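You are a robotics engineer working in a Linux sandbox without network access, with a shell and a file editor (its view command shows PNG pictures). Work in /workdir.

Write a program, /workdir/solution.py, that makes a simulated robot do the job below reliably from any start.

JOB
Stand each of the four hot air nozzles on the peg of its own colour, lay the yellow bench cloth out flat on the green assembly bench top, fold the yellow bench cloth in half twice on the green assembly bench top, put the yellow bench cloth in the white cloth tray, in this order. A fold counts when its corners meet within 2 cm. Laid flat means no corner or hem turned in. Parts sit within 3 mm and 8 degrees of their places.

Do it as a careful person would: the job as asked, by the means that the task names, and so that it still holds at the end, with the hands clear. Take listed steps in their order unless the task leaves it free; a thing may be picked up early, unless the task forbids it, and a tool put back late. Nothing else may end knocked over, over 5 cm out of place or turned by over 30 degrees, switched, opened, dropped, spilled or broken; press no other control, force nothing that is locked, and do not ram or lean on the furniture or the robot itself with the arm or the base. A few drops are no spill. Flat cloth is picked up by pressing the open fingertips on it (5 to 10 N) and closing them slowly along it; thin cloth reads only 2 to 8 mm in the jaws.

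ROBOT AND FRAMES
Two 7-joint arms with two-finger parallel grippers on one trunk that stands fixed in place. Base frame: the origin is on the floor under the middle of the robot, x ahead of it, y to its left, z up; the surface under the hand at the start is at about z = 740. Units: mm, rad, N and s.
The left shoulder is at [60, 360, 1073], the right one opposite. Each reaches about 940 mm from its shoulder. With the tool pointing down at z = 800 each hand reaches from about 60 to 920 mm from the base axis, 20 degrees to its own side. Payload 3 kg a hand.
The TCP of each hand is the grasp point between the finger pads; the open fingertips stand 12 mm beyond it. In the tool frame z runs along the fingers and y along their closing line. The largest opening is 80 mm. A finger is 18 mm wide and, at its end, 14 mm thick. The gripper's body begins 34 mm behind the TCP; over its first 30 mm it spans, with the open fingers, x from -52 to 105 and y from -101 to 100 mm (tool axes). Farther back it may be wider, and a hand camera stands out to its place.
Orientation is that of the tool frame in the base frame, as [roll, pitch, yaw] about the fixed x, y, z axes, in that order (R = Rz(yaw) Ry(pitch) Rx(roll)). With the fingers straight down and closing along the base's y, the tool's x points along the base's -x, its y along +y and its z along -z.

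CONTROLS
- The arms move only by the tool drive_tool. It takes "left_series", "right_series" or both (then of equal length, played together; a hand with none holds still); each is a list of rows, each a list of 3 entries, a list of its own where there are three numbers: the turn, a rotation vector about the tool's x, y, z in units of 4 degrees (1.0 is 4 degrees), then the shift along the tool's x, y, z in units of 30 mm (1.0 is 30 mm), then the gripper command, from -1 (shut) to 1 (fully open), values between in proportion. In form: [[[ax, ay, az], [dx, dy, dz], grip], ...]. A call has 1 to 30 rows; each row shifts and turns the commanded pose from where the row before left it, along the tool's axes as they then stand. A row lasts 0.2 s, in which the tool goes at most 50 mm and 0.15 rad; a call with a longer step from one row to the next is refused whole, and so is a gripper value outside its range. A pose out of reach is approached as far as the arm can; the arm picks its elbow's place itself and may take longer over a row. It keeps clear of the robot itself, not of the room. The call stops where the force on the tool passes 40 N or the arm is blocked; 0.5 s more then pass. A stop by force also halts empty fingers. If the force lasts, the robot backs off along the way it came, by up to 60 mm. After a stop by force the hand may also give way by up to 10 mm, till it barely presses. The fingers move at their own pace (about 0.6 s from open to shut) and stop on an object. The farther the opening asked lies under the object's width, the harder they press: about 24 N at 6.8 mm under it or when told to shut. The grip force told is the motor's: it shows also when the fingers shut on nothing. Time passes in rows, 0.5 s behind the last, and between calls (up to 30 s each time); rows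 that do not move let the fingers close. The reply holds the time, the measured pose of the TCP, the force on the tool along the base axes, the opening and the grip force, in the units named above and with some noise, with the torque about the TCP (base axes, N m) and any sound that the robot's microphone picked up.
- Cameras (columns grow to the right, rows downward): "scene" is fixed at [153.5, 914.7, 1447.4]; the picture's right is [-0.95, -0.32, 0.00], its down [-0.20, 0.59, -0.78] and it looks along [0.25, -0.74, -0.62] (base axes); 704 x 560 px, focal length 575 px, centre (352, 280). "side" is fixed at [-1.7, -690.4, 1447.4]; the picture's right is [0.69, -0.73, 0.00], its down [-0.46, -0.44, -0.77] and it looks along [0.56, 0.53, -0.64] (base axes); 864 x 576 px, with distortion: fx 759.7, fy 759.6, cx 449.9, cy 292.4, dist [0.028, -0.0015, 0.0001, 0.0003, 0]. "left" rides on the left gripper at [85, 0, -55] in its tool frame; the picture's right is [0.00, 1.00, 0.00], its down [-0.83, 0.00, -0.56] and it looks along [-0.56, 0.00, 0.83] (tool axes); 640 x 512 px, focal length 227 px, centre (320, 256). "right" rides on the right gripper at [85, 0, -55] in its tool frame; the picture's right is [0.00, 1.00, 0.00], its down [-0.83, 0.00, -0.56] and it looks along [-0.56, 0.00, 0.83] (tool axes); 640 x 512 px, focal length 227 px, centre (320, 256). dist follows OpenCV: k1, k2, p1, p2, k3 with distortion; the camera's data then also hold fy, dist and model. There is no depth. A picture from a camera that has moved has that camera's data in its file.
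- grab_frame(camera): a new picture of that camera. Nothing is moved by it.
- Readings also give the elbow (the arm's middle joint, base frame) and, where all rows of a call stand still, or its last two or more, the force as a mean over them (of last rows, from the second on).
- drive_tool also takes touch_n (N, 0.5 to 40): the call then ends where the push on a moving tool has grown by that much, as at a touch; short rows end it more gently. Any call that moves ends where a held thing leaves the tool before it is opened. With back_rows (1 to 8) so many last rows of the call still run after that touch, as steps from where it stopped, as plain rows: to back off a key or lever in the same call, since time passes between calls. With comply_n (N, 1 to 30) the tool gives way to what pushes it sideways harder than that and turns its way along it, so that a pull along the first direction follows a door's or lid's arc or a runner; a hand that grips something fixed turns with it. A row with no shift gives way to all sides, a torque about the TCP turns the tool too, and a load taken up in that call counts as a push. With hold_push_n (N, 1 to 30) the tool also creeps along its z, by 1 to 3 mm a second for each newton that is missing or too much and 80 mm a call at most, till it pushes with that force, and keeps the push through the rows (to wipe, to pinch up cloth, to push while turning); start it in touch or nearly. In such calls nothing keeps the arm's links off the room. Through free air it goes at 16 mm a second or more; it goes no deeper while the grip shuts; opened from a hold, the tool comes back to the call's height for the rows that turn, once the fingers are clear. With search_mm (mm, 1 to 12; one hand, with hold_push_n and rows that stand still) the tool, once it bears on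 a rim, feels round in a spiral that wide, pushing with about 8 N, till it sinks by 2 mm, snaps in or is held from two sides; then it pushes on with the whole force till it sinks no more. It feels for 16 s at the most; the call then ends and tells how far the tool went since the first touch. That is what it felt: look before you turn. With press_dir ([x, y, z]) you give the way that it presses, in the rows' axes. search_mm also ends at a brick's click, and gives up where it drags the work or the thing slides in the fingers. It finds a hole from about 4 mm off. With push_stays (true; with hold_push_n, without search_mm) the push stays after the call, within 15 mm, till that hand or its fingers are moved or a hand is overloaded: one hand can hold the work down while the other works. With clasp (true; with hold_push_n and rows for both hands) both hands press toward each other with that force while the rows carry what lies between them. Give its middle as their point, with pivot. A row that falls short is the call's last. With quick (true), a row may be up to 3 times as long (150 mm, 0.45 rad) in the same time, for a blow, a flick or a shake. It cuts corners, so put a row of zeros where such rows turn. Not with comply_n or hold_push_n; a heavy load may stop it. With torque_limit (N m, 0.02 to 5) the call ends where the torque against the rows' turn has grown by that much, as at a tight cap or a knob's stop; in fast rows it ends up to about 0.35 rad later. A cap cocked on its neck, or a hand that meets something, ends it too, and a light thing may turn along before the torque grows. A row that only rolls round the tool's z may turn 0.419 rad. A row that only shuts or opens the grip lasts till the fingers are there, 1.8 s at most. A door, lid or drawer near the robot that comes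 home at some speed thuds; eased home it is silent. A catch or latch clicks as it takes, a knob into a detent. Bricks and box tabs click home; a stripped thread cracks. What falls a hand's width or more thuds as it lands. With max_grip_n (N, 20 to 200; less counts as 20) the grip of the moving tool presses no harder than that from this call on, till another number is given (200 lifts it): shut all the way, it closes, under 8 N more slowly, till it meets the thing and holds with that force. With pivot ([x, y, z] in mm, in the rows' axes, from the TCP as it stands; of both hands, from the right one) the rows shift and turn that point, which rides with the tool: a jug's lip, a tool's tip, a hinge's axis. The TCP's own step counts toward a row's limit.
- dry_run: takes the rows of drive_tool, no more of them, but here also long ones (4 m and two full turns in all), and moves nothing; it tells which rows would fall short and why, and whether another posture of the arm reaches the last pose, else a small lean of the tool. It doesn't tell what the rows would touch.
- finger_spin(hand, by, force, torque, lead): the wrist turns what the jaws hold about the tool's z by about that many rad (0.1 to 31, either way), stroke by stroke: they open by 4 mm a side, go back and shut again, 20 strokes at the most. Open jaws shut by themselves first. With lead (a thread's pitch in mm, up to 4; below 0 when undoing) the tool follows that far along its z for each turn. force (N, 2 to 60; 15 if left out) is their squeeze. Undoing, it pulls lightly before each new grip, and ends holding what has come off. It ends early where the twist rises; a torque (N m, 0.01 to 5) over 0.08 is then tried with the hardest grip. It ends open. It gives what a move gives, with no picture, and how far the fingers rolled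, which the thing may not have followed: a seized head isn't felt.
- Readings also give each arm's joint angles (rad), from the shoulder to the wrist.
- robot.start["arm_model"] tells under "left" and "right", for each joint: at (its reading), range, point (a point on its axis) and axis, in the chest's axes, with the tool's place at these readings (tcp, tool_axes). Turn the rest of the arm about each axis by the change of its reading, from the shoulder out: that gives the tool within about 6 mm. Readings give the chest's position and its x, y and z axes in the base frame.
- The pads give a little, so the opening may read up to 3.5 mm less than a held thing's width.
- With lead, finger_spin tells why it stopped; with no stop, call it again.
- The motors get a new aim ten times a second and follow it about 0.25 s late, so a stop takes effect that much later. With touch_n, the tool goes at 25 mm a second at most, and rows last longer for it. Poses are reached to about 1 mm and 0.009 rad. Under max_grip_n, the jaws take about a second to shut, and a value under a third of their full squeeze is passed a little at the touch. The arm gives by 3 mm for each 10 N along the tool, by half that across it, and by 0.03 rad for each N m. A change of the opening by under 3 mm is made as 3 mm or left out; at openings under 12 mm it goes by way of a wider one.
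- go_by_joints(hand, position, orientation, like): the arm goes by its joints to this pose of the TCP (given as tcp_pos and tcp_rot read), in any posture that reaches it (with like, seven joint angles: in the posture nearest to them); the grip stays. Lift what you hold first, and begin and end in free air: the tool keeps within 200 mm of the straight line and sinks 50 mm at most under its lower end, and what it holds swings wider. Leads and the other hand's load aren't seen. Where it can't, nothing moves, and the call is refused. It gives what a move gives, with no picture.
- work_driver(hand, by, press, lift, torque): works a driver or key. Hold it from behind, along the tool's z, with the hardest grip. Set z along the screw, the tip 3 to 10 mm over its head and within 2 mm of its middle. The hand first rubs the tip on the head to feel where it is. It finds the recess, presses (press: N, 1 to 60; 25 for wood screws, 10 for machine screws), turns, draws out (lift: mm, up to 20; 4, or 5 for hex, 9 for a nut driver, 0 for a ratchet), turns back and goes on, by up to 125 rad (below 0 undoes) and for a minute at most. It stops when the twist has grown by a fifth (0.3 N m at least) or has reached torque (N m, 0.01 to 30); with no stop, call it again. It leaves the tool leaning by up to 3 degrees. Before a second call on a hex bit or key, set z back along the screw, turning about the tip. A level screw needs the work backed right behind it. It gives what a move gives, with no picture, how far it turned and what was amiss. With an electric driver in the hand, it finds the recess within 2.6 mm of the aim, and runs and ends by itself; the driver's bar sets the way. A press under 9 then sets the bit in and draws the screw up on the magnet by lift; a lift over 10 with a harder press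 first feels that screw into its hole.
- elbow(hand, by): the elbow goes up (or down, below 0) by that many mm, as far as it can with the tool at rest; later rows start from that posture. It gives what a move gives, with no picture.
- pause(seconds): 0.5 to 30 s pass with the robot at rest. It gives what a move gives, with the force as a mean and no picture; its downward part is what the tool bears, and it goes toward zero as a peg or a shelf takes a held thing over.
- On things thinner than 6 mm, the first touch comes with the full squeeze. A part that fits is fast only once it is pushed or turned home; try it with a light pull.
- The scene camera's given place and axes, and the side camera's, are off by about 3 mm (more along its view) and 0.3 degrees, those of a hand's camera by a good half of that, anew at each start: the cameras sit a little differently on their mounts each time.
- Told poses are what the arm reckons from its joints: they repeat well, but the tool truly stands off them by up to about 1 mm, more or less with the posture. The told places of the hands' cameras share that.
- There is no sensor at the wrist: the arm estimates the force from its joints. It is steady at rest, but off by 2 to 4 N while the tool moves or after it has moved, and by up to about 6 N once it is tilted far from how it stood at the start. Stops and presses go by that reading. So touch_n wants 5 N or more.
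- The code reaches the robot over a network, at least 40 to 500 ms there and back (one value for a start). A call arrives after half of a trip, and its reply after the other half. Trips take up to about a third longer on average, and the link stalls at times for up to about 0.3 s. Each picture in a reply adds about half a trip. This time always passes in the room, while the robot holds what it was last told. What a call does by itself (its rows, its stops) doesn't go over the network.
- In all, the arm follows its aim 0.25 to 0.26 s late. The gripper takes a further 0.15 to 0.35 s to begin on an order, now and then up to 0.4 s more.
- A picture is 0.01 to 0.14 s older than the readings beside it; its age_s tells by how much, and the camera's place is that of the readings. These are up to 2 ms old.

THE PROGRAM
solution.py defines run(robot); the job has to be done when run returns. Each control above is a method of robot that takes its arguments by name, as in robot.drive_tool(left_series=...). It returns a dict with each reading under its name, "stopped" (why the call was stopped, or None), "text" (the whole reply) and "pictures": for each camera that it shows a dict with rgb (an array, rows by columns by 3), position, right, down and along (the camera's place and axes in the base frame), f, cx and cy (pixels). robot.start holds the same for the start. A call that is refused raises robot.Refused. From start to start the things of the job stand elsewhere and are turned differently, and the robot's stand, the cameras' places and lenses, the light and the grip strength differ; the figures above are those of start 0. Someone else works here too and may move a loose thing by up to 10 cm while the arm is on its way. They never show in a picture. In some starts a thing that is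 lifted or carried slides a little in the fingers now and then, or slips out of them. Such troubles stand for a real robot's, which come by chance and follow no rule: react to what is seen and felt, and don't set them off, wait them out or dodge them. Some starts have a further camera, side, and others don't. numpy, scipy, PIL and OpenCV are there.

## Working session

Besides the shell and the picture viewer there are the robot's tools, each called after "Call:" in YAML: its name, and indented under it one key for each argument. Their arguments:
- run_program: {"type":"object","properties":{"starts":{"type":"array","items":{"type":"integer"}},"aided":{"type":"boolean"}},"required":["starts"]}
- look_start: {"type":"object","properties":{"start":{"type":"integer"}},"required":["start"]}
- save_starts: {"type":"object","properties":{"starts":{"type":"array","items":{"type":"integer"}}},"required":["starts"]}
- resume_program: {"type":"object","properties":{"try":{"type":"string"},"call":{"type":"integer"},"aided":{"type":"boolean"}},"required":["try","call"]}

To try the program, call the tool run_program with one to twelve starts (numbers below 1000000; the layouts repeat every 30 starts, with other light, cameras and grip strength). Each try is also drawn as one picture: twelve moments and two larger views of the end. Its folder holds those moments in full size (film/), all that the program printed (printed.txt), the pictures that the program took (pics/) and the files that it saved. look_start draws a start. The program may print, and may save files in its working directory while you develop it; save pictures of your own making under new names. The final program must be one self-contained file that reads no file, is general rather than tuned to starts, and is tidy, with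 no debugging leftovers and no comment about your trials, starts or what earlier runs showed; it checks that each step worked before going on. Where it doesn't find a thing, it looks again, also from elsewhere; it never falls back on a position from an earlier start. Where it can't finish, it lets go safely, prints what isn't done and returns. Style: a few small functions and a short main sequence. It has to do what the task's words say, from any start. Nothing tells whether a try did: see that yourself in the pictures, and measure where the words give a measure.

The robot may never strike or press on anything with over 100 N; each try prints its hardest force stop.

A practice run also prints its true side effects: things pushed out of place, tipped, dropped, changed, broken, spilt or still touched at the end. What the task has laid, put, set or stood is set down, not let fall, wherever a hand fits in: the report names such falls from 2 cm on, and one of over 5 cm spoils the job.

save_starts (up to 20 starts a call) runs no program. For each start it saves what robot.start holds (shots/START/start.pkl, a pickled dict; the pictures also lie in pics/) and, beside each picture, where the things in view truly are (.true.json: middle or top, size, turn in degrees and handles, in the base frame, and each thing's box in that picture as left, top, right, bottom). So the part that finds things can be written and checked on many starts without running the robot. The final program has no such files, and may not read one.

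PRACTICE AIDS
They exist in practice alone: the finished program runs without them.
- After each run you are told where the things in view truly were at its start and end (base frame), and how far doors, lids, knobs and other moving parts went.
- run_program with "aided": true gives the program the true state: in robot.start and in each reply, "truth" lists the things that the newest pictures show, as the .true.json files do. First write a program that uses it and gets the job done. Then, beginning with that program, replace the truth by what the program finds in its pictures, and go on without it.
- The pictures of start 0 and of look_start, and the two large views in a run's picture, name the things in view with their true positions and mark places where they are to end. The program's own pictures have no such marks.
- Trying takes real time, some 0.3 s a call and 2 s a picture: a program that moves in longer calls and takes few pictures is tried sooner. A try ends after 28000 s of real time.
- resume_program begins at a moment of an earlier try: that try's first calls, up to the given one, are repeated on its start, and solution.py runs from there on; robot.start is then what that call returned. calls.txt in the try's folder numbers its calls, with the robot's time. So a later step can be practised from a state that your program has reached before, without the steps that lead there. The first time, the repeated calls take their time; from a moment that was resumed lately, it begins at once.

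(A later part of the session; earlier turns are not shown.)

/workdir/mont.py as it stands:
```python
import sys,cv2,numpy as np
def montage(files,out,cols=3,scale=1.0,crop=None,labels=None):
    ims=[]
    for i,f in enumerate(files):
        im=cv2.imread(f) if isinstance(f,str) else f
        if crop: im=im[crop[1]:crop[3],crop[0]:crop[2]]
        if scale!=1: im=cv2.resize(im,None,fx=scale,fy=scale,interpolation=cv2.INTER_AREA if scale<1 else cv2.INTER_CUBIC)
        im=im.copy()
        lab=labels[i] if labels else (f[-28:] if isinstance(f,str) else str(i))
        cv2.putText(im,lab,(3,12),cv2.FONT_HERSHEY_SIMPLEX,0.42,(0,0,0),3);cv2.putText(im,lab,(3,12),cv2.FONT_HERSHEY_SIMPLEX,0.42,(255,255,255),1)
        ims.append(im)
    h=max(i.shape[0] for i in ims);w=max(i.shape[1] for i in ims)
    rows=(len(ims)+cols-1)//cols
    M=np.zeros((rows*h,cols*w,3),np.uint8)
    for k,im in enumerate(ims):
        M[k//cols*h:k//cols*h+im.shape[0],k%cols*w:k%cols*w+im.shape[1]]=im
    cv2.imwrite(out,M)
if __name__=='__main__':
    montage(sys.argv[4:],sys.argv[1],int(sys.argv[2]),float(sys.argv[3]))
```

View /workdir/view/a.png

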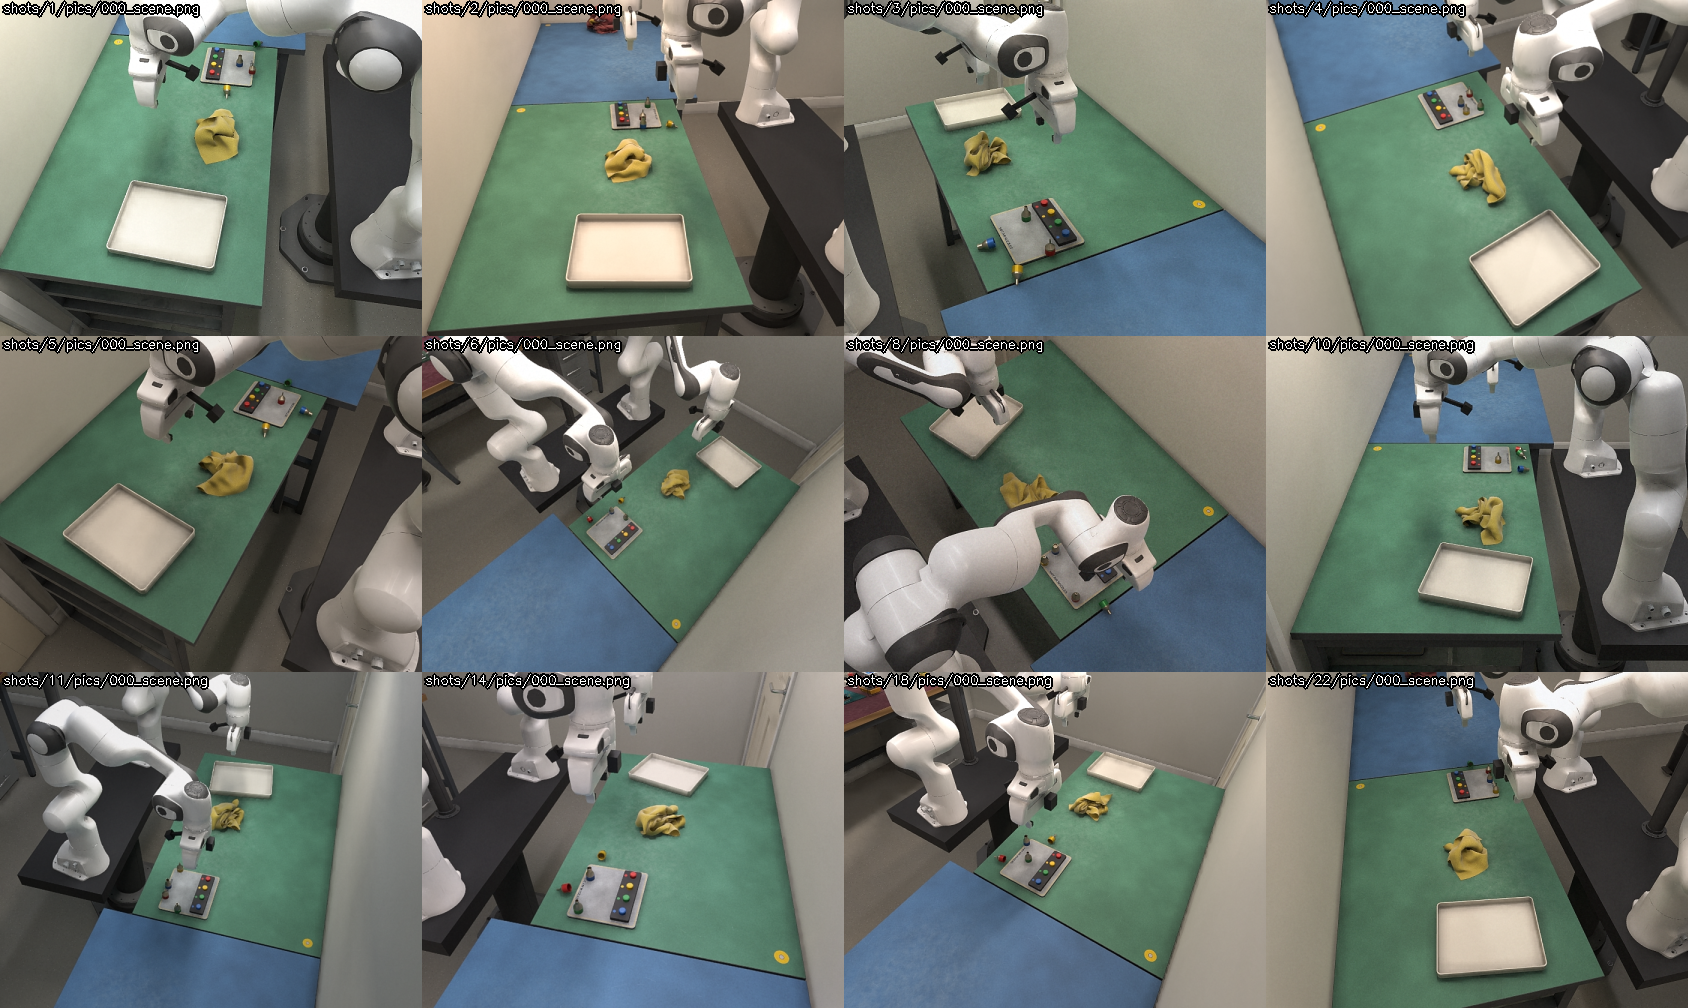

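View /workdir/view/b.png

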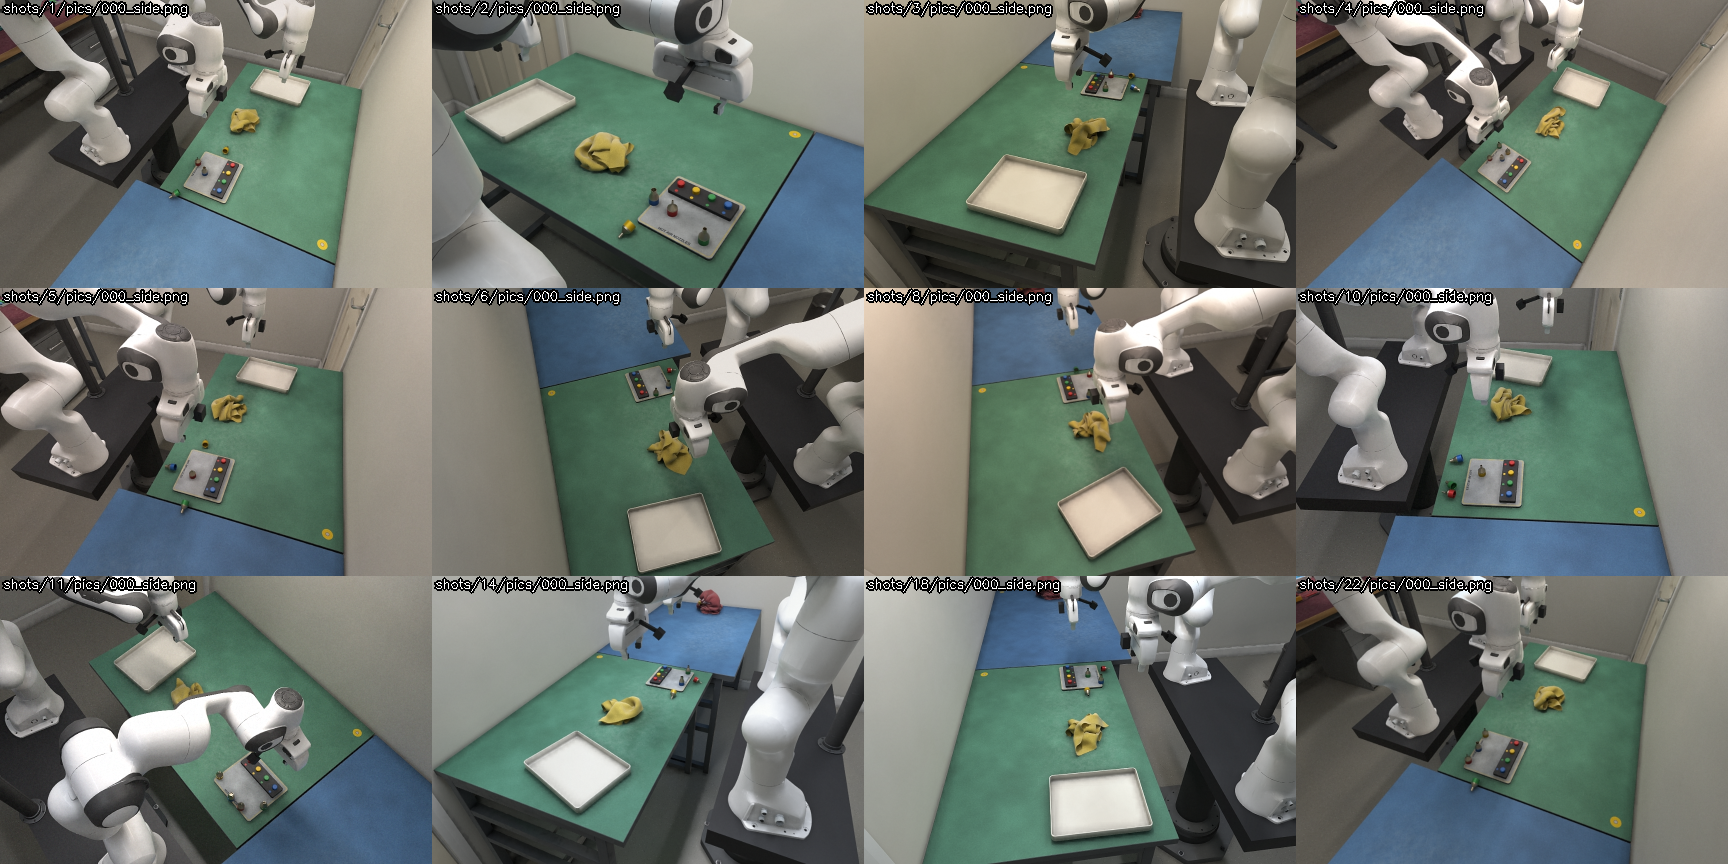

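```bash
mkdir -p /workdir/src && cd /workdir && cat > src/exp_base.py <<'E'
import time, pickle
import numpy as np, cv2
from scipy.spatial.transform import Rotation as Rot

def down(yaw=0.0, tilt=0.0):
    """fingers down; yaw 0: camera on the robot side, closing along y. tilt>0: fingers point away from the camera side"""
    R0=np.array([[-1,0,0],[0,1,0],[0,0,-1.]])
    return Rot.from_euler('z',np.radians(yaw)).as_matrix()@R0@Rot.from_euler('y',-np.radians(tilt)).as_matrix()

class Bot:
    def __init__(s,robot):
        s.r=robot; s.last=robot.start; s.grip={h:min(1,robot.start[h+'_opening']/40-1) for h in('left','right')}; s.n=0; s.t0=time.time()
    def pose(s,h):
        return np.array(s.last[h+'_tcp_pos'],float), Rot.from_euler('xyz',s.last[h+'_tcp_rot']).as_matrix()
    def take(s,rep,tag=''):
        if 'left_tcp_pos' in rep: s.last=rep
        l=s.last
        print(f"[{time.time()-s.t0:6.1f}] t={l['t']} {tag} stop={rep.get('stopped')} pics={list(rep.get('pictures',{}))}", *[f"| {h[0]} {l[h+'_tcp_pos']} {l[h+'_tcp_rot']} F{l[h+'_force']} o{l[h+'_opening']} g{l[h+'_grip_force']}" for h in('left','right')],flush=True)
        return rep
    def go(s,left=None,right=None,v=40,w=0.14,n=None,hold=0,tag='',**kw):
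        tg={h:t for h,t in(('left',left),('right',right)) if t is not None}
        N=1;info={}
        for h,t in tg.items():
            p0,R0=s.pose(h); p1=p0 if t[0] is None else np.array(t[0],float); R1=R0 if len(t)<2 or t[1] is None else t[1]
            g=s.grip[h] if len(t)<3 else t[2]/40-1
            rv=Rot.from_matrix(R0.T@R1).as_rotvec(); info[h]=(p0,R0,p1,rv,g)
            N=max(N,int(np.ceil(np.linalg.norm(p1-p0)/v)),int(np.ceil(np.linalg.norm(rv)/w)))
        if n: N=n
        ser={}
        for h,(p0,R0,p1,rv,g) in info.items():
            rows=[]
            for i in range(N):
                Ri=R0@Rot.from_rotvec(rv*i/N).as_matrix()
                rows.append([(rv/N/np.radians(4)).tolist(),(Ri.T@(p1-p0)/N/30).tolist(),float(s.grip[h]+(g-s.grip[h])*(i+1)/N)])
            rows+=[[[0,0,0],[0,0,0],float(g)]]*hold
            ser[h+'_series']=rows; s.grip[h]=g
        for k in range(0,N+hold,30):
            rep=s.take(s.r.drive_tool(**{a:b[k:k+30] for a,b in ser.items()},**kw),tag)
            if rep['stopped']: break
        return rep
    def pic(s,c,name=None):
        rep=s.r.grab_frame(camera=c); p=rep['pictures'][c]
        s.n+=1
        pickle.dump(dict(p,truth=rep.get('truth'),rd={k:v for k,v in s.last.items() if k not in('pictures','arm_model','truth')}),open(f'{name or "p"}_{s.n:03d}_{c}.pkl','wb'))
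        print(f'[{time.time()-s.t0:6.1f}] pic',s.n,c,flush=True)
        s.truth=rep.get('truth')
        return p
E
cat > src/e1.py <<'E'
def run(robot):
    b=Bot(robot)
    print(robot.start['truth'])
    rep=b.go(right=([500,-300,900],down(0)),left=([560,100,950],down(0)))
    print(rep['text']); print([k for k in rep])
    rep=robot.grab_frame(camera='right'); print(rep['text']); print([k for k in rep])
    b.pic('left')
    b.go(right=([600,-300,830],down(0,-10)));b.pic('right')
    b.go(right=([420,-384,800],down(0,0)));b.pic('right')
    b.go(right=([420,-384,850],down(0,0)))
    b.go(right=([470,-290,830],down(0,0)));b.pic('right')
    b.go(right=([470,-290,850],down(60,20)));b.pic('right')
    b.go(right=([500,-290,950],down(90,0)))
    b.go(left=([500,0,950],down(-90,30)));b.pic('left')
    b.go(left=([534,97,900],down(0,0)))
    b.go(left=([534,97,775],down(0,0)))
    b.go(left=([534,97,745],down(0,0)),touch_n=6)
    b.pic('left')
    b.go(left=(None,None,0),n=8,hold=2)
    b.go(left=([534,97,1150],down(0,0)))
    b.go(right=([560,-200,1000],down(90,50)))
    b.pic('right');b.pic('scene');b.pic('side');b.pic('left')
    print(b.truth)
E
cat src/exp_base.py src/e1.py > solution.py
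```

```text
(no output)
```

Call:
run_program:
  starts: [0]
  aided: true

```text
start 0: the program ran to its end; ended at 34 s after 26 calls; force stops 0; side effects: bench cloth is still touched; picture: runs/003_start0/film.png
truly, at the start (base frame, mm): fine nozzle middle [442.0, -249.0, 769.0], turned 41.0 degrees; small nozzle middle [515.0, -213.0, 769.0], turned 78.0 degrees; medium nozzle middle [390.0, -384.0, 751.0], turned -123.0 degrees; wide nozzle middle [469.0, -307.0, 769.0], turned -85.0 degrees; yellow bench cloth middle [534.0, 97.0, 766.0], its own corners [[578.0, 140.0, 741.0], [627.0, 75.0, 750.0], [516.0, 14.0, 745.0], [523.0, 235.0, 741.0]], 17% lying open; green assembly bench top top [700.0, 60.0, 740.0], turned -90.0 degrees; white cloth tray top [562.0, 409.0, 744.0], turned 85.0 degrees; nozzle rack middle [585.0, -300.0, 760.0], turned -90.0 degrees; nozzle panel middle [535.0, -300.0, 744.0], turned -90.0 degrees; cloth tray middle [562.0, 409.0, 755.0], turned -95.0 degrees
truly, at the end (base frame, mm): fine nozzle middle [442.0, -249.0, 769.0], turned 41.0 degrees; small nozzle middle [515.0, -213.0, 769.0], turned 78.0 degrees; medium nozzle middle [390.0, -384.0, 751.0], turned -123.0 degrees; wide nozzle middle [469.0, -307.0, 769.0], turned -85.0 degrees; yellow bench cloth middle [535.0, 97.0, 1099.0], its own corners [[624.0, 107.0, 1072.0], [581.0, 78.0, 931.0], [509.0, 40.0, 1095.0], [505.0, 166.0, 1038.0]], 11% lying open; green assembly bench top top [700.0, 60.0, 740.0], turned -90.0 degrees; white cloth tray top [562.0, 409.0, 744.0], turned 85.0 degrees; nozzle rack middle [585.0, -300.0, 760.0], turned -90.0 degrees; nozzle panel middle [535.0, -300.0, 744.0], turned -90.0 degrees
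0.1 | r [500.2, -291.1, 949.0] [3.133, -0.002, -1.573] F[-0.2, 0.2, 0.4] o79.9 g0.0
[  42.1] t=23.4  stop=stopped in row 1 (left hand): the force on the tool changed by as much as was asked; the commanded pose now lies on the row's line, as far along as the tool got pics=[] | l [535.1, 96.8, 763.3] [-3.135, 0.004, 3.136] F[1.5, -1.0, 1.3] o79.9 g0.1 | r [500.1, -291.0, 949.2] [3.133, -0.002, -1.573] F[-0.4, 0.4, 0.5] o79.9 g0.0
[  43.8] pic 7 left
[  67.2] t=28.2  stop=None pics=[] | l [535.1, 97.3, 767.4] [-3.138, 0.004, -3.141] F[-2.0, 1.0, 9.5] o12.6 g23.4 | r [500.0, -291.0, 949.2] [3.133, -0.002, -1.573] F[-0.2, 0.4, 0.2] o79.9 g0.0
[  85.9] t=30.9  stop=None pics=[] | l [534.9, 96.2, 1145.2] [3.141, -0.003, 3.142] F[1.6, -1.0, -1.7] o10.4 g21.8 | r [500.3, -291.0, 949.1] [3.133, -0.002, -1.573] F[0.6, 0.3, 0.2] o79.9 g0.0
[  99.8] t=33.2  stop=None pics=[] | l [534.7, 96.3, 1145.2] [3.141, -0.003, 3.142] F[1.1, -0.2, -2.5] o10.4 g22.3 | r [560.1, -199.9, 1000.3] [3.14, 0.874, -1.574] F[0.6, -2.3, -0.4] o79.9 g0.1
[ 102.7] pic 8 right
[ 105.8] pic 9 scene
[ 108.9] pic 10 side
[ 111.7] pic 11 left
[{'name': 'fine nozzle', 'centre': [442.0, -249.0, 769.0], 'size': [26.0, 26.0, 43.0], 'yaw': 41.0, 'tilt': 0, 'foot_top_z': [748.0, 791.0]}, {'name': 'small nozzle', 'centre': [515.0, -213.0, 769.0], 'size': [26.0, 26.0, 43.0], 'yaw': 78.0, 'tilt': 0, 'foot_top_z': [748.0, 791.0]}, {'name': 'medium nozzle', 'centre': [390.0, -384.0, 751.0], 'size': [26.0, 26.0, 43.0], 'yaw': -123.0, 'tilt': 108, 'foot_top_z': [731.0, 772.0]}, {'name': 'wide nozzle', 'centre': [469.0, -307.0, 769.0], 'size': [26.0, 26.0, 43.0], 'yaw': -85.0, 'tilt': 0, 'foot_top_z': [748.0, 791.0]}, {'name': 'yellow bench cloth', 'centre': [535.0, 97.0, 1099.0], 'corners': [[467.0, 142.0, 1126.0], [509.0, 40.0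, 1095.0], [624.0, 107.0, 1072.0], [590.0, 154.0, 1025.0]], 'top_z': 1181.0, 'own_corners': [[624.0, 107.0, 1072.0], [581.0, 78.0, 931.0], [509.0, 40.0, 1095.0], [505.0, 166.0, 1038.0]], 'lies_open': 0.11}, {'name': 'green assembly bench top', 'top': [700.0, 60.0, 740.0], 'size': [980.0, 670.0], 'yaw': -90.0}, {'name': 'white cloth tray', 'top': [562.0, 409.0, 744.0], 'size': [206.0, 276.0], 'yaw': 85.0}, {'name': 'nozzle rack', 'centre': [585.0, -300.0, 760.0], 'size': [176.0, 52.0, 24.0], 'yaw': -90.0, 'tilt': 0, 'foot_top_z': [748.0, 772.0]}, {'name': 'nozzle panel', 'centre': [535.0, -300.0, 744.0], 'size': [200.0, 190.0, 8.0], 'yaw': -90.0, 'tilt': 0, 'foot_top_z': [740.0, 748.0]}]
```

```bash
cd /workdir; ls -R runs/003_start0; cat runs/003_start0/printed.txt | cut -c1-420; cat runs/003_start0/calls.txt | cut -c1-200
```

```text
runs/003_start0:
calls.txt
film
film.png
p_001_left.pkl
p_002_right.pkl
p_003_right.pkl
p_004_right.pkl
p_005_right.pkl
p_006_left.pkl
p_007_left.pkl
p_008_right.pkl
p_009_scene.pkl
p_010_side.pkl
p_011_left.pkl
pics
printed.txt
solution.py

runs/003_start0/film:
00_0s.png
01_6s.png
02_6s.png
03_12s.png
04_17s.png
05_22s.png
06_22s.png
07_28s.png
08_33s.png
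09_34s.png
10_34s.png
11_34s.png

runs/003_start0/pics:
000_left.json
000_left.png
000_right.json
000_right.png
000_scene.json
000_scene.png
000_side.json
000_side.png
002_right.json
002_right.png
003_left.json
003_left.png
005_right.json
005_right.png
008_right.json
008_right.png
011_right.json
011_right.png
014_right.json
014_right.png
018_left.json
018_left.png
023_left.json
023_left.png
028_right.json
028_right.png
030_scene.json
030_scene.png
031_side.json
031_side.png
032_left.json
032_left.png
[{'name': 'fine nozzle', 'centre': [442.0, -249.0, 769.0], 'size': [26.0, 26.0, 43.0], 'yaw': 41.0, 'tilt': 0, 'foot_top_z': [748.0, 791.0]}, {'name': 'small nozzle', 'centre': [515.0, -213.0, 769.0], 'size': [26.0, 26.0, 43.0], 'yaw': 78.0, 'tilt': 0, 'foot_top_z': [748.0, 791.0]}, {'name': 'medium nozzle', 'centre': [390.0, -384.0, 751.0], 'size': [26.0, 26.0, 43.0], 'yaw': -123.0, 'tilt': 108, 'foot_top_z': [731.0
[   1.9] t=1.7  stop=None pics=[] | l [559.5, 100.0, 950.4] [3.139, 0.002, -3.14] F[1.4, -2.2, -1.3] o79.9 g0.0 | r [499.0, -300.2, 899.7] [-3.141, 0.002, -3.14] F[0.6, 0.2, -0.7] o79.9 g0.0
t: 1.7
left_tcp_pos: [559.5, 100.0, 950.4]
left_tcp_rot: [3.139, 0.002, -3.14]
left_force: [1.4, -2.2, -1.3]
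left_torque: [0.22, 0.22, 0.07]
left_opening: 79.9
left_grip_force: 0.0
left_joint angles: [0.319, 0.201, 0.162, 2.147, -0.047, 0.798, 0.515]
left_elbow: [191.1, 301.9, 1366.1]
right_tcp_pos: [499.0, -300.2, 899.7]
right_tcp_rot: [-3.141, 0.002, -3.14]
right_force: [0.6, 0.2, -0.7]
right_torque: [0.04, 0.32, -0.06]
right_opening: 79.9
right_grip_force: 0.0
right_joint angles: [0.07, 0.0, 0.066, 2.587, 0.002, 0.553, 0.133]
right_elbow: [141.2, -348.9, 1388.9]
left joints allow a turn about the tool's z of: [4.712, -1.571]
right joints allow a turn about the tool's z of: [1.92, -3.665]
chest position: [-0.2, 0.2, 1072.8]
chest axes: [[1.0, -0.0001, 0.0002], [0.0001, 1.0, -0.0001], [-0.0002, 0.0001, 1.0]]
['stopped', 'text', 't', 'left_tcp_pos', 'left_tcp_rot', 'left_force', 'left_torque', 'left_opening', 'left_grip_force', 'left_joint angles', 'left_elbow', 'right_tcp_pos', 'right_tcp_rot', 'right_force', 'right_torque', 'right_opening', 'right_grip_force', 'right_joint angles', 'right_elbow', "left joints allow a turn about the tool's z of", "right joints allow a turn about the tool's z of", 'chest position', 'chest
taken
['stopped', 'text', 'taken', 'truth', 'pictures']
[   4.1] pic 1 left
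[   5.8] t=3.8  stop=None pics=[] | l [559.4, 99.8, 950.6] [3.141, 0.002, -3.14] F[0.5, -0.3, 0.1] o79.9 g0.0 | r [601.0, -300.2, 829.9] [-3.14, -0.178, 3.136] F[-2.4, 1.4, -1.4] o79.9 g0.1
[   6.9] pic 2 right
[   8.9] t=6.0  stop=None pics=[] | l [559.6, 99.7, 950.3] [3.141, 0.0, -3.14] F[0.7, -1.8, -1.1] o79.9 g0.0 | r [419.7, -384.0, 799.9] [3.134, 0.003, -3.136] F[1.2, 0.4, 0.0] o79.9 g0.1
[  10.5] pic 3 right
[  11.9] t=7.5  stop=None pics=[] | l [559.5, 99.6, 950.4] [3.141, 0.0, -3.14] F[-0.4, -0.3, -1.0] o79.9 g0.0 | r [419.9, -384.6, 849.6] [-3.136, -0.002, 3.138] F[-0.6, 0.2, -1.6] o79.9 g0.0
[  13.4] t=8.8  stop=None pics=[] | l [559.5, 99.7, 950.3] [3.141, 0.0, -3.14] F[0.2, -0.4, -0.7] o79.9 g0.0 | r [470.2, -289.0, 829.9] [3.141, -0.002, -3.14] F[-1.5, -1.3, 0.0] o79.9 g0.0
[  14.5] pic 4 right
[  17.3] t=11.6  stop=None pics=[] | l [559.6, 99.6, 950.3] [3.141, 0.0, -3.14] F[0.4, 0.0, -0.6] o79.9 g0.1 | r [470.8, -289.6, 850.8] [-3.134, 0.356, -2.091] F[0.2, -2.2, -0.6] o79.9 g0.1
[  18.9] pic 5 right
[  21.1] t=13.6  stop=None pics=[] | l [559.7, 99.6, 950.3] [3.141, 0.0, -3.14] F[2.1, -0.4, -0.2] o79.9 g0.1 | r [500.1, -291.4, 949.5] [3.133, -0.004, -1.569] F[-0.7, 0.2, -0.6] o79.9 g0.0
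[  24.9] t=16.7  stop=None pics=[] | l [500.3, 0.4, 949.9] [-3.14, 0.525, 1.564] F[0.5, -1.7, 0.8] o79.9 g0.1 | r [500.0, -291.1, 949.3] [3.133, -0.002, -1.573] F[-0.7, 0.7, 0.3] o79.9 g0.0
[  26.3] pic 6 left
[  29.3] t=20.0  stop=None pics=[] | l [532.8, 97.1, 900.0] [-3.142, 0.003, -3.133] F[1.2, -1.3, -1.5] o79.9 g0.1 | r [500.1, -291.2, 949.2] [3.133, -0.002, -1.573] F[-0.4, 0.2, 0.2] o79.9 g0.0
[  33.1] t=21.7  stop=None pics=[] | l [533.9, 97.1, 774.9] [3.14, 0.0, 3.138] F[0.4, 0.3, -0.2] o79.9 g0.1 | r [500.2, -291.1, 949.0] [3.133, -0.002, -1.573] F[-0.2, 0.2, 0.4] o79.9 g0.0
[  42.1] t=23.4  stop=stopped in row 1 (left hand): the force on the tool changed by as much as was asked; the commanded pose now lies on the row's line, as far along as the tool got pics=[] | l [535.1, 96.8, 763.3] [-3.135, 0.004, 3.136] F[1.5, -1.0, 1.3] o79.9 g0.1 | r [500.1, -291.0, 949.2] [3.133, -0.002, -1.573] F[-0.4, 0.4, 0.5] o79.9 g0.0
[  43.8] pic 7 left
[  67.2] t=28.2  stop=None pics=[] | l [535.1, 97.3, 767.4] [-3.138, 0.004, -3.141] F[-2.0, 1.0, 9.5] o12.6 g23.4 | r [500.0, -291.0, 949.2] [3.133, -0.002, -1.573] F[-0.2, 0.4, 0.2] o79.9 g0.0
[  85.9] t=30.9  stop=None pics=[] | l [534.9, 96.2, 1145.2] [3.141, -0.003, 3.142] F[1.6, -1.0, -1.7] o10.4 g21.8 | r [500.3, -291.0, 949.1] [3.133, -0.002, -1.573] F[0.6, 0.3, 0.2] o79.9 g0.0
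[  99.8] t=33.2  stop=None pics=[] | l [534.7, 96.3, 1145.2] [3.141, -0.003, 3.142] F[1.1, -0.2, -2.5] o10.4 g22.3 | r [560.1, -199.9, 1000.3] [3.14, 0.874, -1.574] F[0.6, -2.3, -0.4] o79.9 g0.1
[ 102.7] pic 8 right
[ 105.8] pic 9 scene
[ 108.9] pic 10 side
[ 111.7] pic 11 left
[{'name': 'fine nozzle', 'centre': [442.0, -249.0, 769.0], 'size': [26.0, 26.0, 43.0], 'yaw': 41.0, 'tilt': 0, 'foot_top_z': [748.0, 791.0]}, {'name': 'small nozzle', 'centre': [515.0, -213.0, 769.0], 'size': [26.0, 26.0, 43.0], 'yaw': 78.0, 'tilt': 0, 'foot_top_z': [748.0, 791.0]}, {'name': 'medium nozzle', 'centre': [390.0, -384.0, 751.0], 'size': [26.0, 26.0, 43.0], 'yaw': -123.0, 'tilt': 108, 'foot_top_z': [731.0
1 1.7 s drive_tool
2 1.9 s grab_frame
3 2.2 s grab_frame
4 3.8 s drive_tool
5 4.0 s grab_frame
6 6.0 s drive_tool
7 6.2 s grab_frame
8 7.5 s drive_tool
9 8.8 s drive_tool
10 9.0 s grab_frame
11 11.6 s drive_tool
12 11.7 s grab_frame
13 13.6 s drive_tool
14 16.7 s drive_tool
15 16.9 s grab_frame
16 20.0 s drive_tool
17 21.7 s drive_tool
18 23.4 s drive_tool
19 23.6 s grab_frame
20 28.2 s drive_tool
21 30.9 s drive_tool
22 33.2 s drive_tool
23 33.4 s grab_frame
24 33.7 s grab_frame
25 34.0 s grab_frame
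26 34.3 s grab_frame
```

View /workdir/runs/003_start0/film.png

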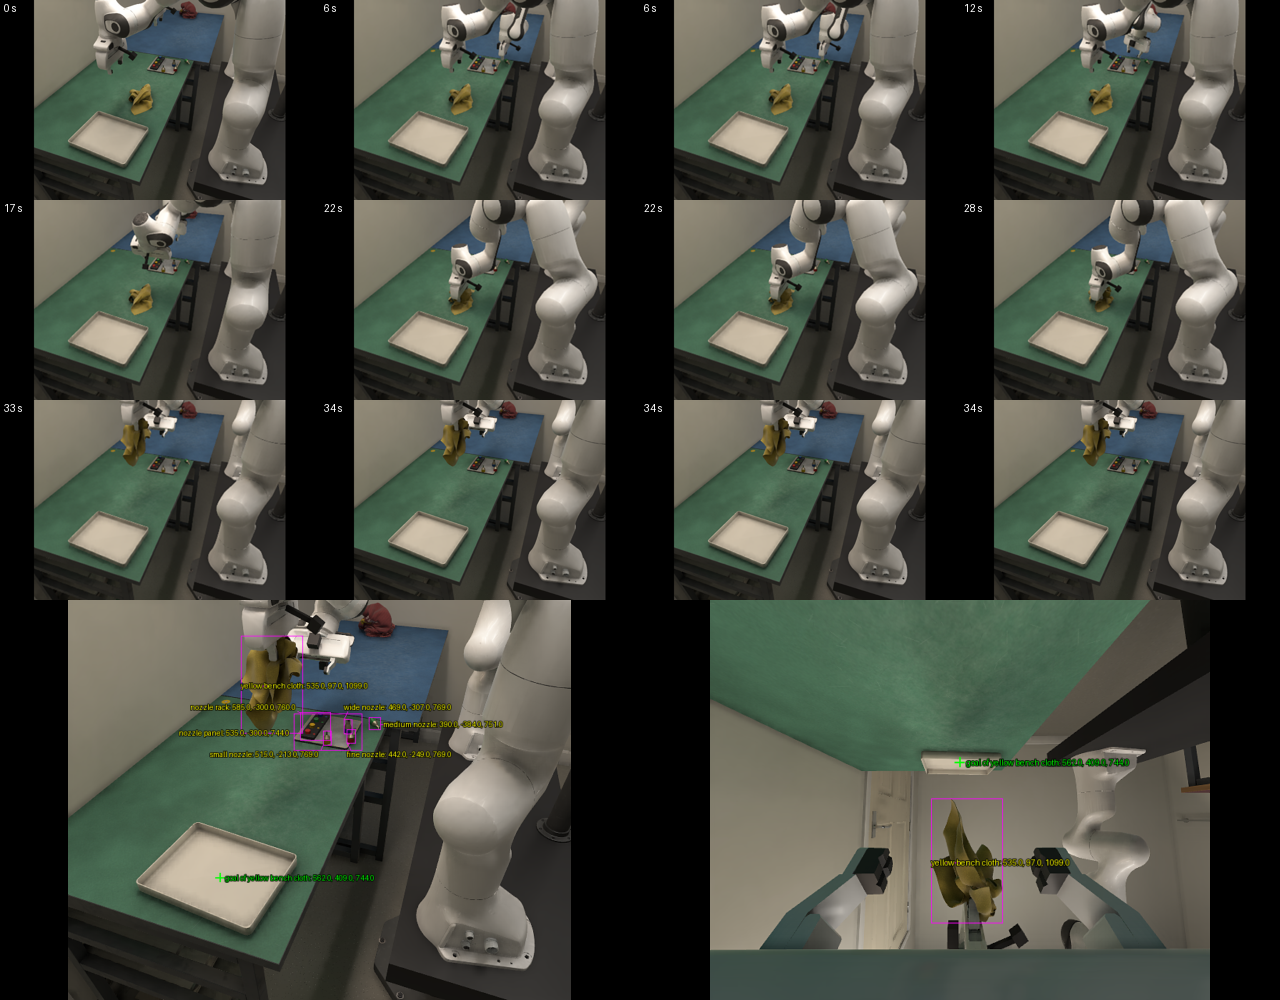

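```bash
cd /workdir && python3 mont.py view/a.png 2 1.3 runs/003_start0/pics/{005,008,011,014}_right.png; python3 mont.py view/b.png 2 1.2 runs/003_start0/pics/{018_left,023_left,028_right,031_side}.png
```

```text
(no output)
```

View /workdir/view/a.png

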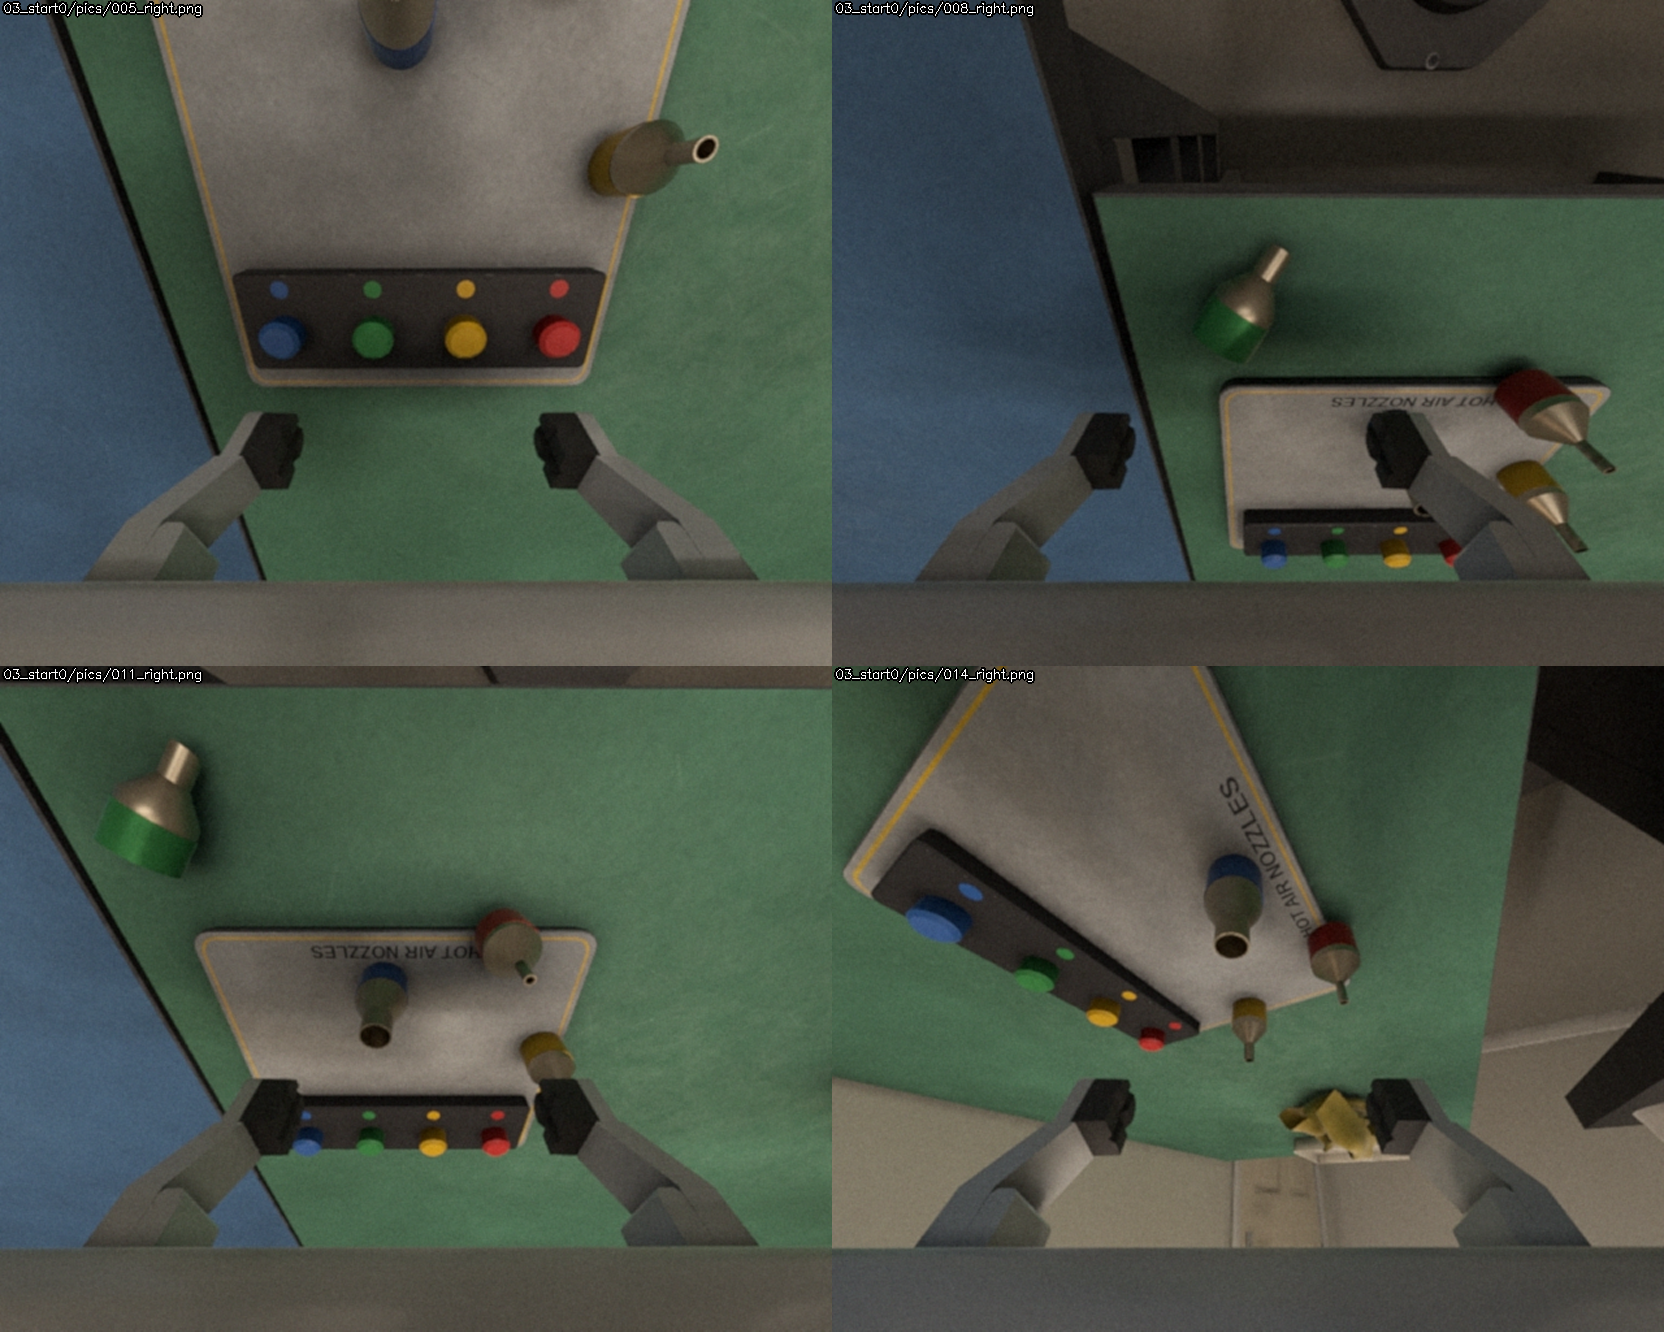

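View /workdir/view/b.png

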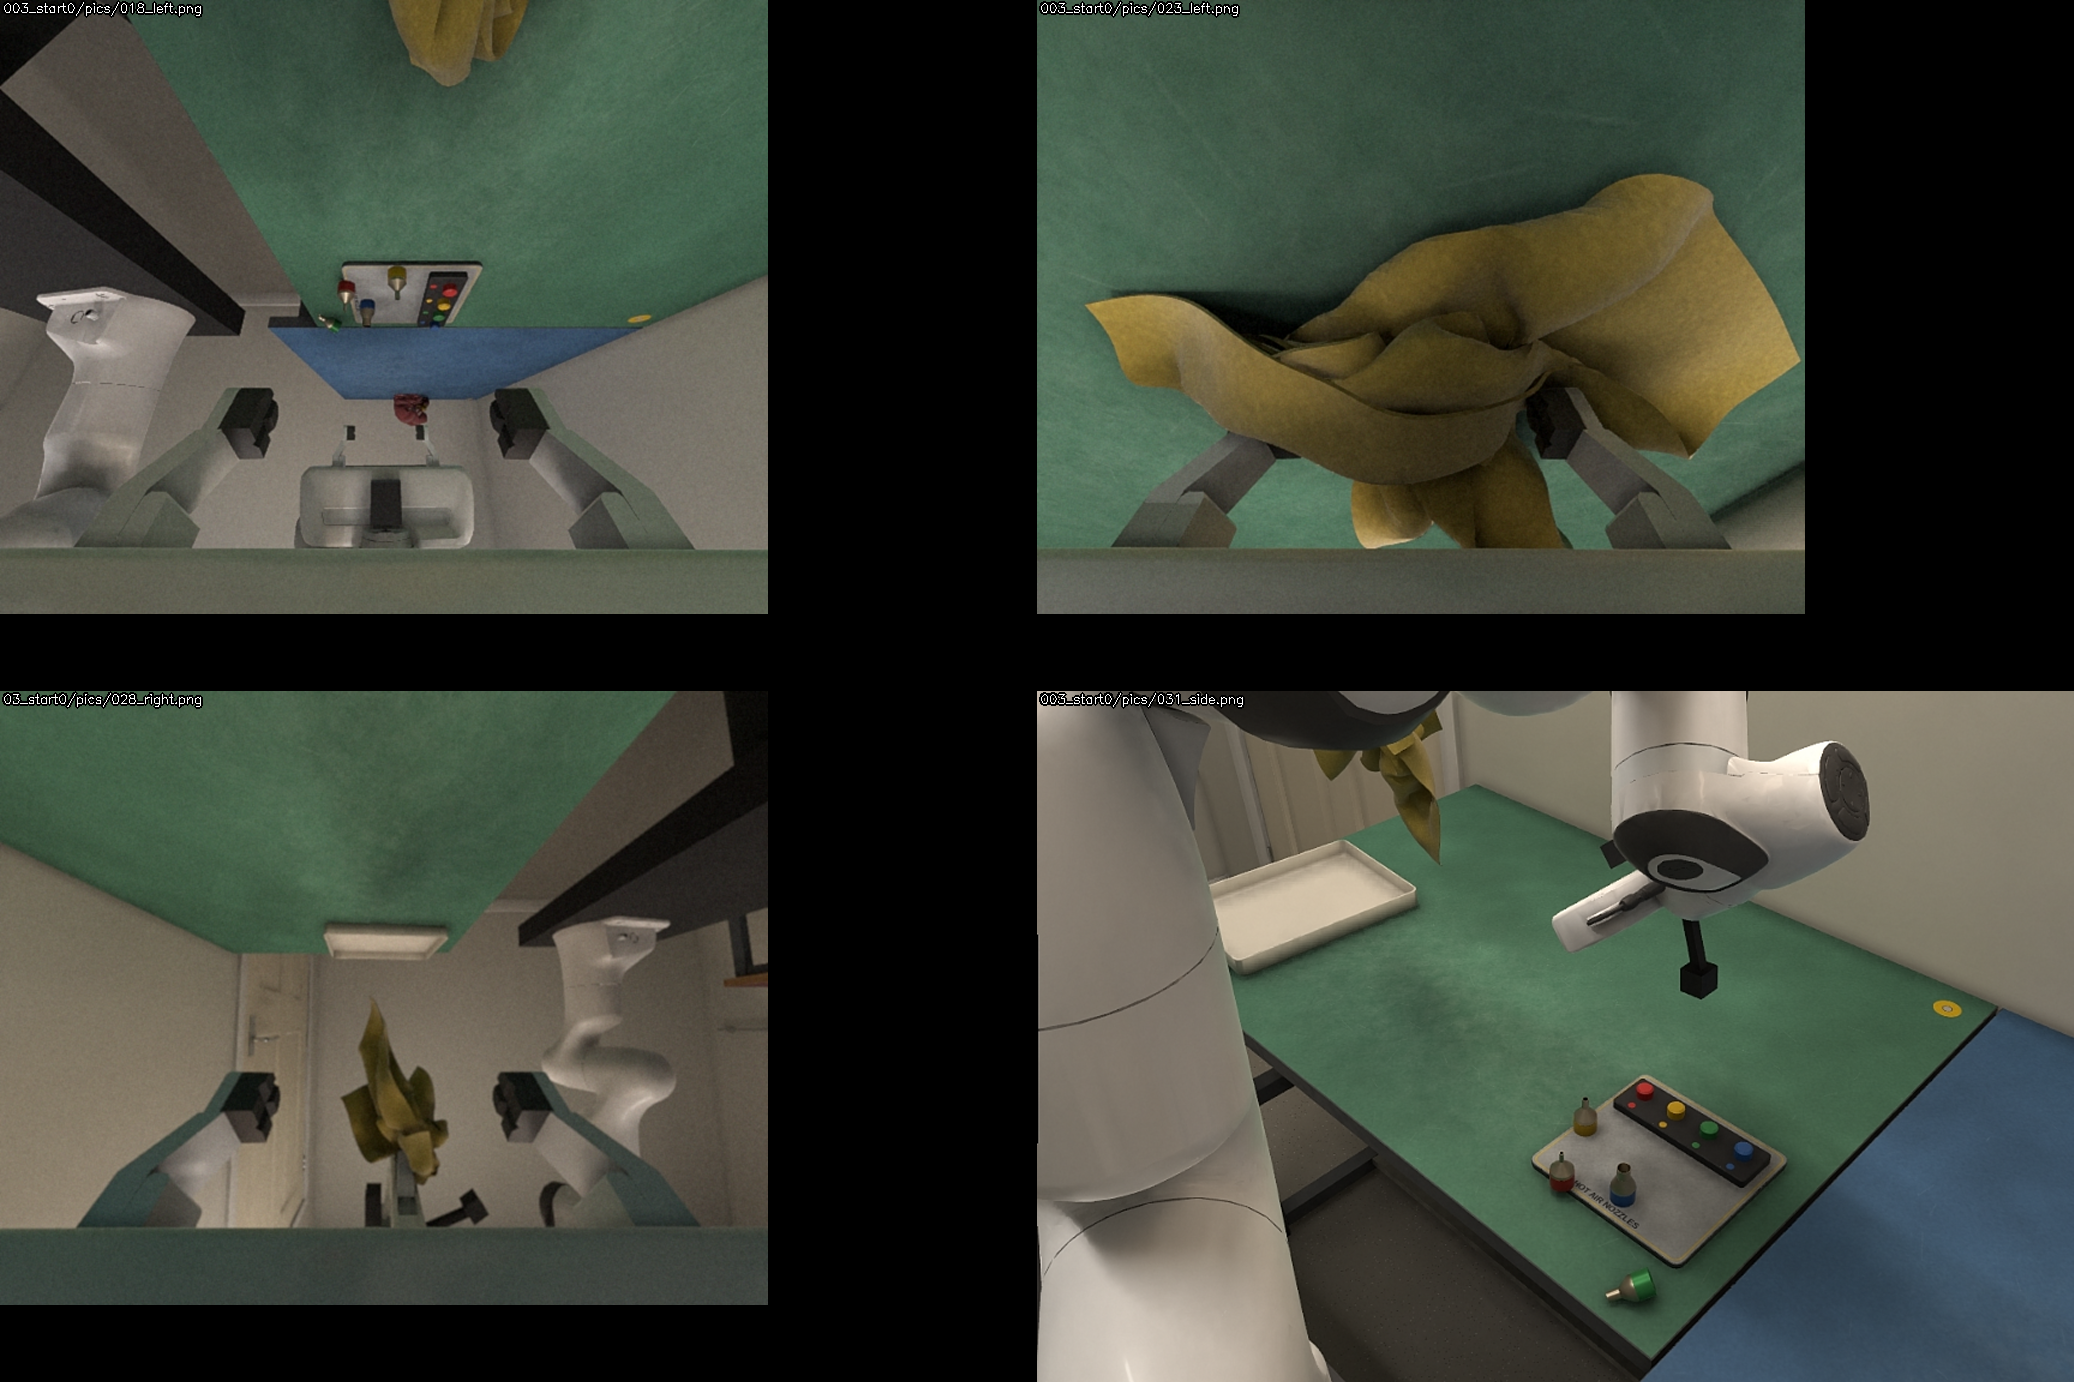

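```bash
cd /workdir && python3 - <<'E'
s=open('src/exp_base.py').read()
s=s.replace("""        print(f"[{time.time()-s.t0:6.1f}] t={l['t']} {tag} stop={rep.get('stopped')} pics={list(rep.get('pictures',{}))}", *[f"| {h[0]} {l[h+'_tcp_pos']} {l[h+'_tcp_rot']} F{l[h+'_force']} o{l[h+'_opening']} g{l[h+'_grip_force']}" for h in('left','right')],flush=True)""",
"""        print(f"[{time.time()-s.t0:4.0f}] t={l['t']} {tag} {(rep.get('stopped') or '')[:70]}", *[f"|{h[0]} {l[h+'_tcp_pos']} F{l[h+'_force']} o{l[h+'_opening']}" for h in (hands or ('left','right'))],flush=True)""")
s=s.replace("def take(s,rep,tag=''):","def take(s,rep,tag='',hands=None):").replace("**kw),tag)","**kw),tag,list(tg))")
s=s.replace("s.r=robot; s.last=robot.start; s.grip={h:min(1,robot.start[h+'_opening']/40-1) for h in('left','right')};","s.r=robot; s.last=robot.start if 'left_tcp_pos' in robot.start else robot.pause(seconds=0.5); s.grip={h:(-1 if s.last[h+'_grip_force']>5 else min(1,s.last[h+'_opening']/40-1)) for h in('left','right')};")
s=s.replace("        print(f'[{time.time()-s.t0:6.1f}] pic',s.n,c,flush=True)\n        s.truth=rep.get('truth')\n","""        s.truth=rep.get('truth'); s.cl=None
        for t in s.truth or []:
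            if 'own_corners' in t: s.cl=np.array(t['own_corners']); print('   pic',s.n,c,s.cl.astype(int).tolist(),t['lies_open'],flush=True)
""")
open('src/exp_base.py','w').write(s)
E
cat > src/e2.py <<'E'
def run(robot):
    b=Bot(robot)
    b.pic('right')
    c=b.cl[np.argmin(b.cl[:,2])]
    R=down(90,70); d=R[:,2]
    g=c+[0,0,18]
    b.go(right=(g-70*d,R))
    b.pic('right')
    b.go(right=(g+3*d,R))
    b.go(right=(None,None,0),n=1,hold=2)
    b.pic('right')
    b.go(right=([560,-50,1150],down(90,20)),left=([535,150,1050],down(-30,20)))
    b.go(left=(None,None,80),n=1,hold=1)
    b.go(right=([560,-50,1300],down(90,20)),left=([560,280,1100],down(-90,50)))
    b.pic('left');b.pic('scene')
    b.go(right=([560,-50,1300],down(0,0)))
    b.pic('left')
    b.go(right=([560,-50,1300],down(-60,0)))
    b.pic('left')
E
cat src/exp_base.py src/e2.py > solution.py
```

```text
(no output)
```

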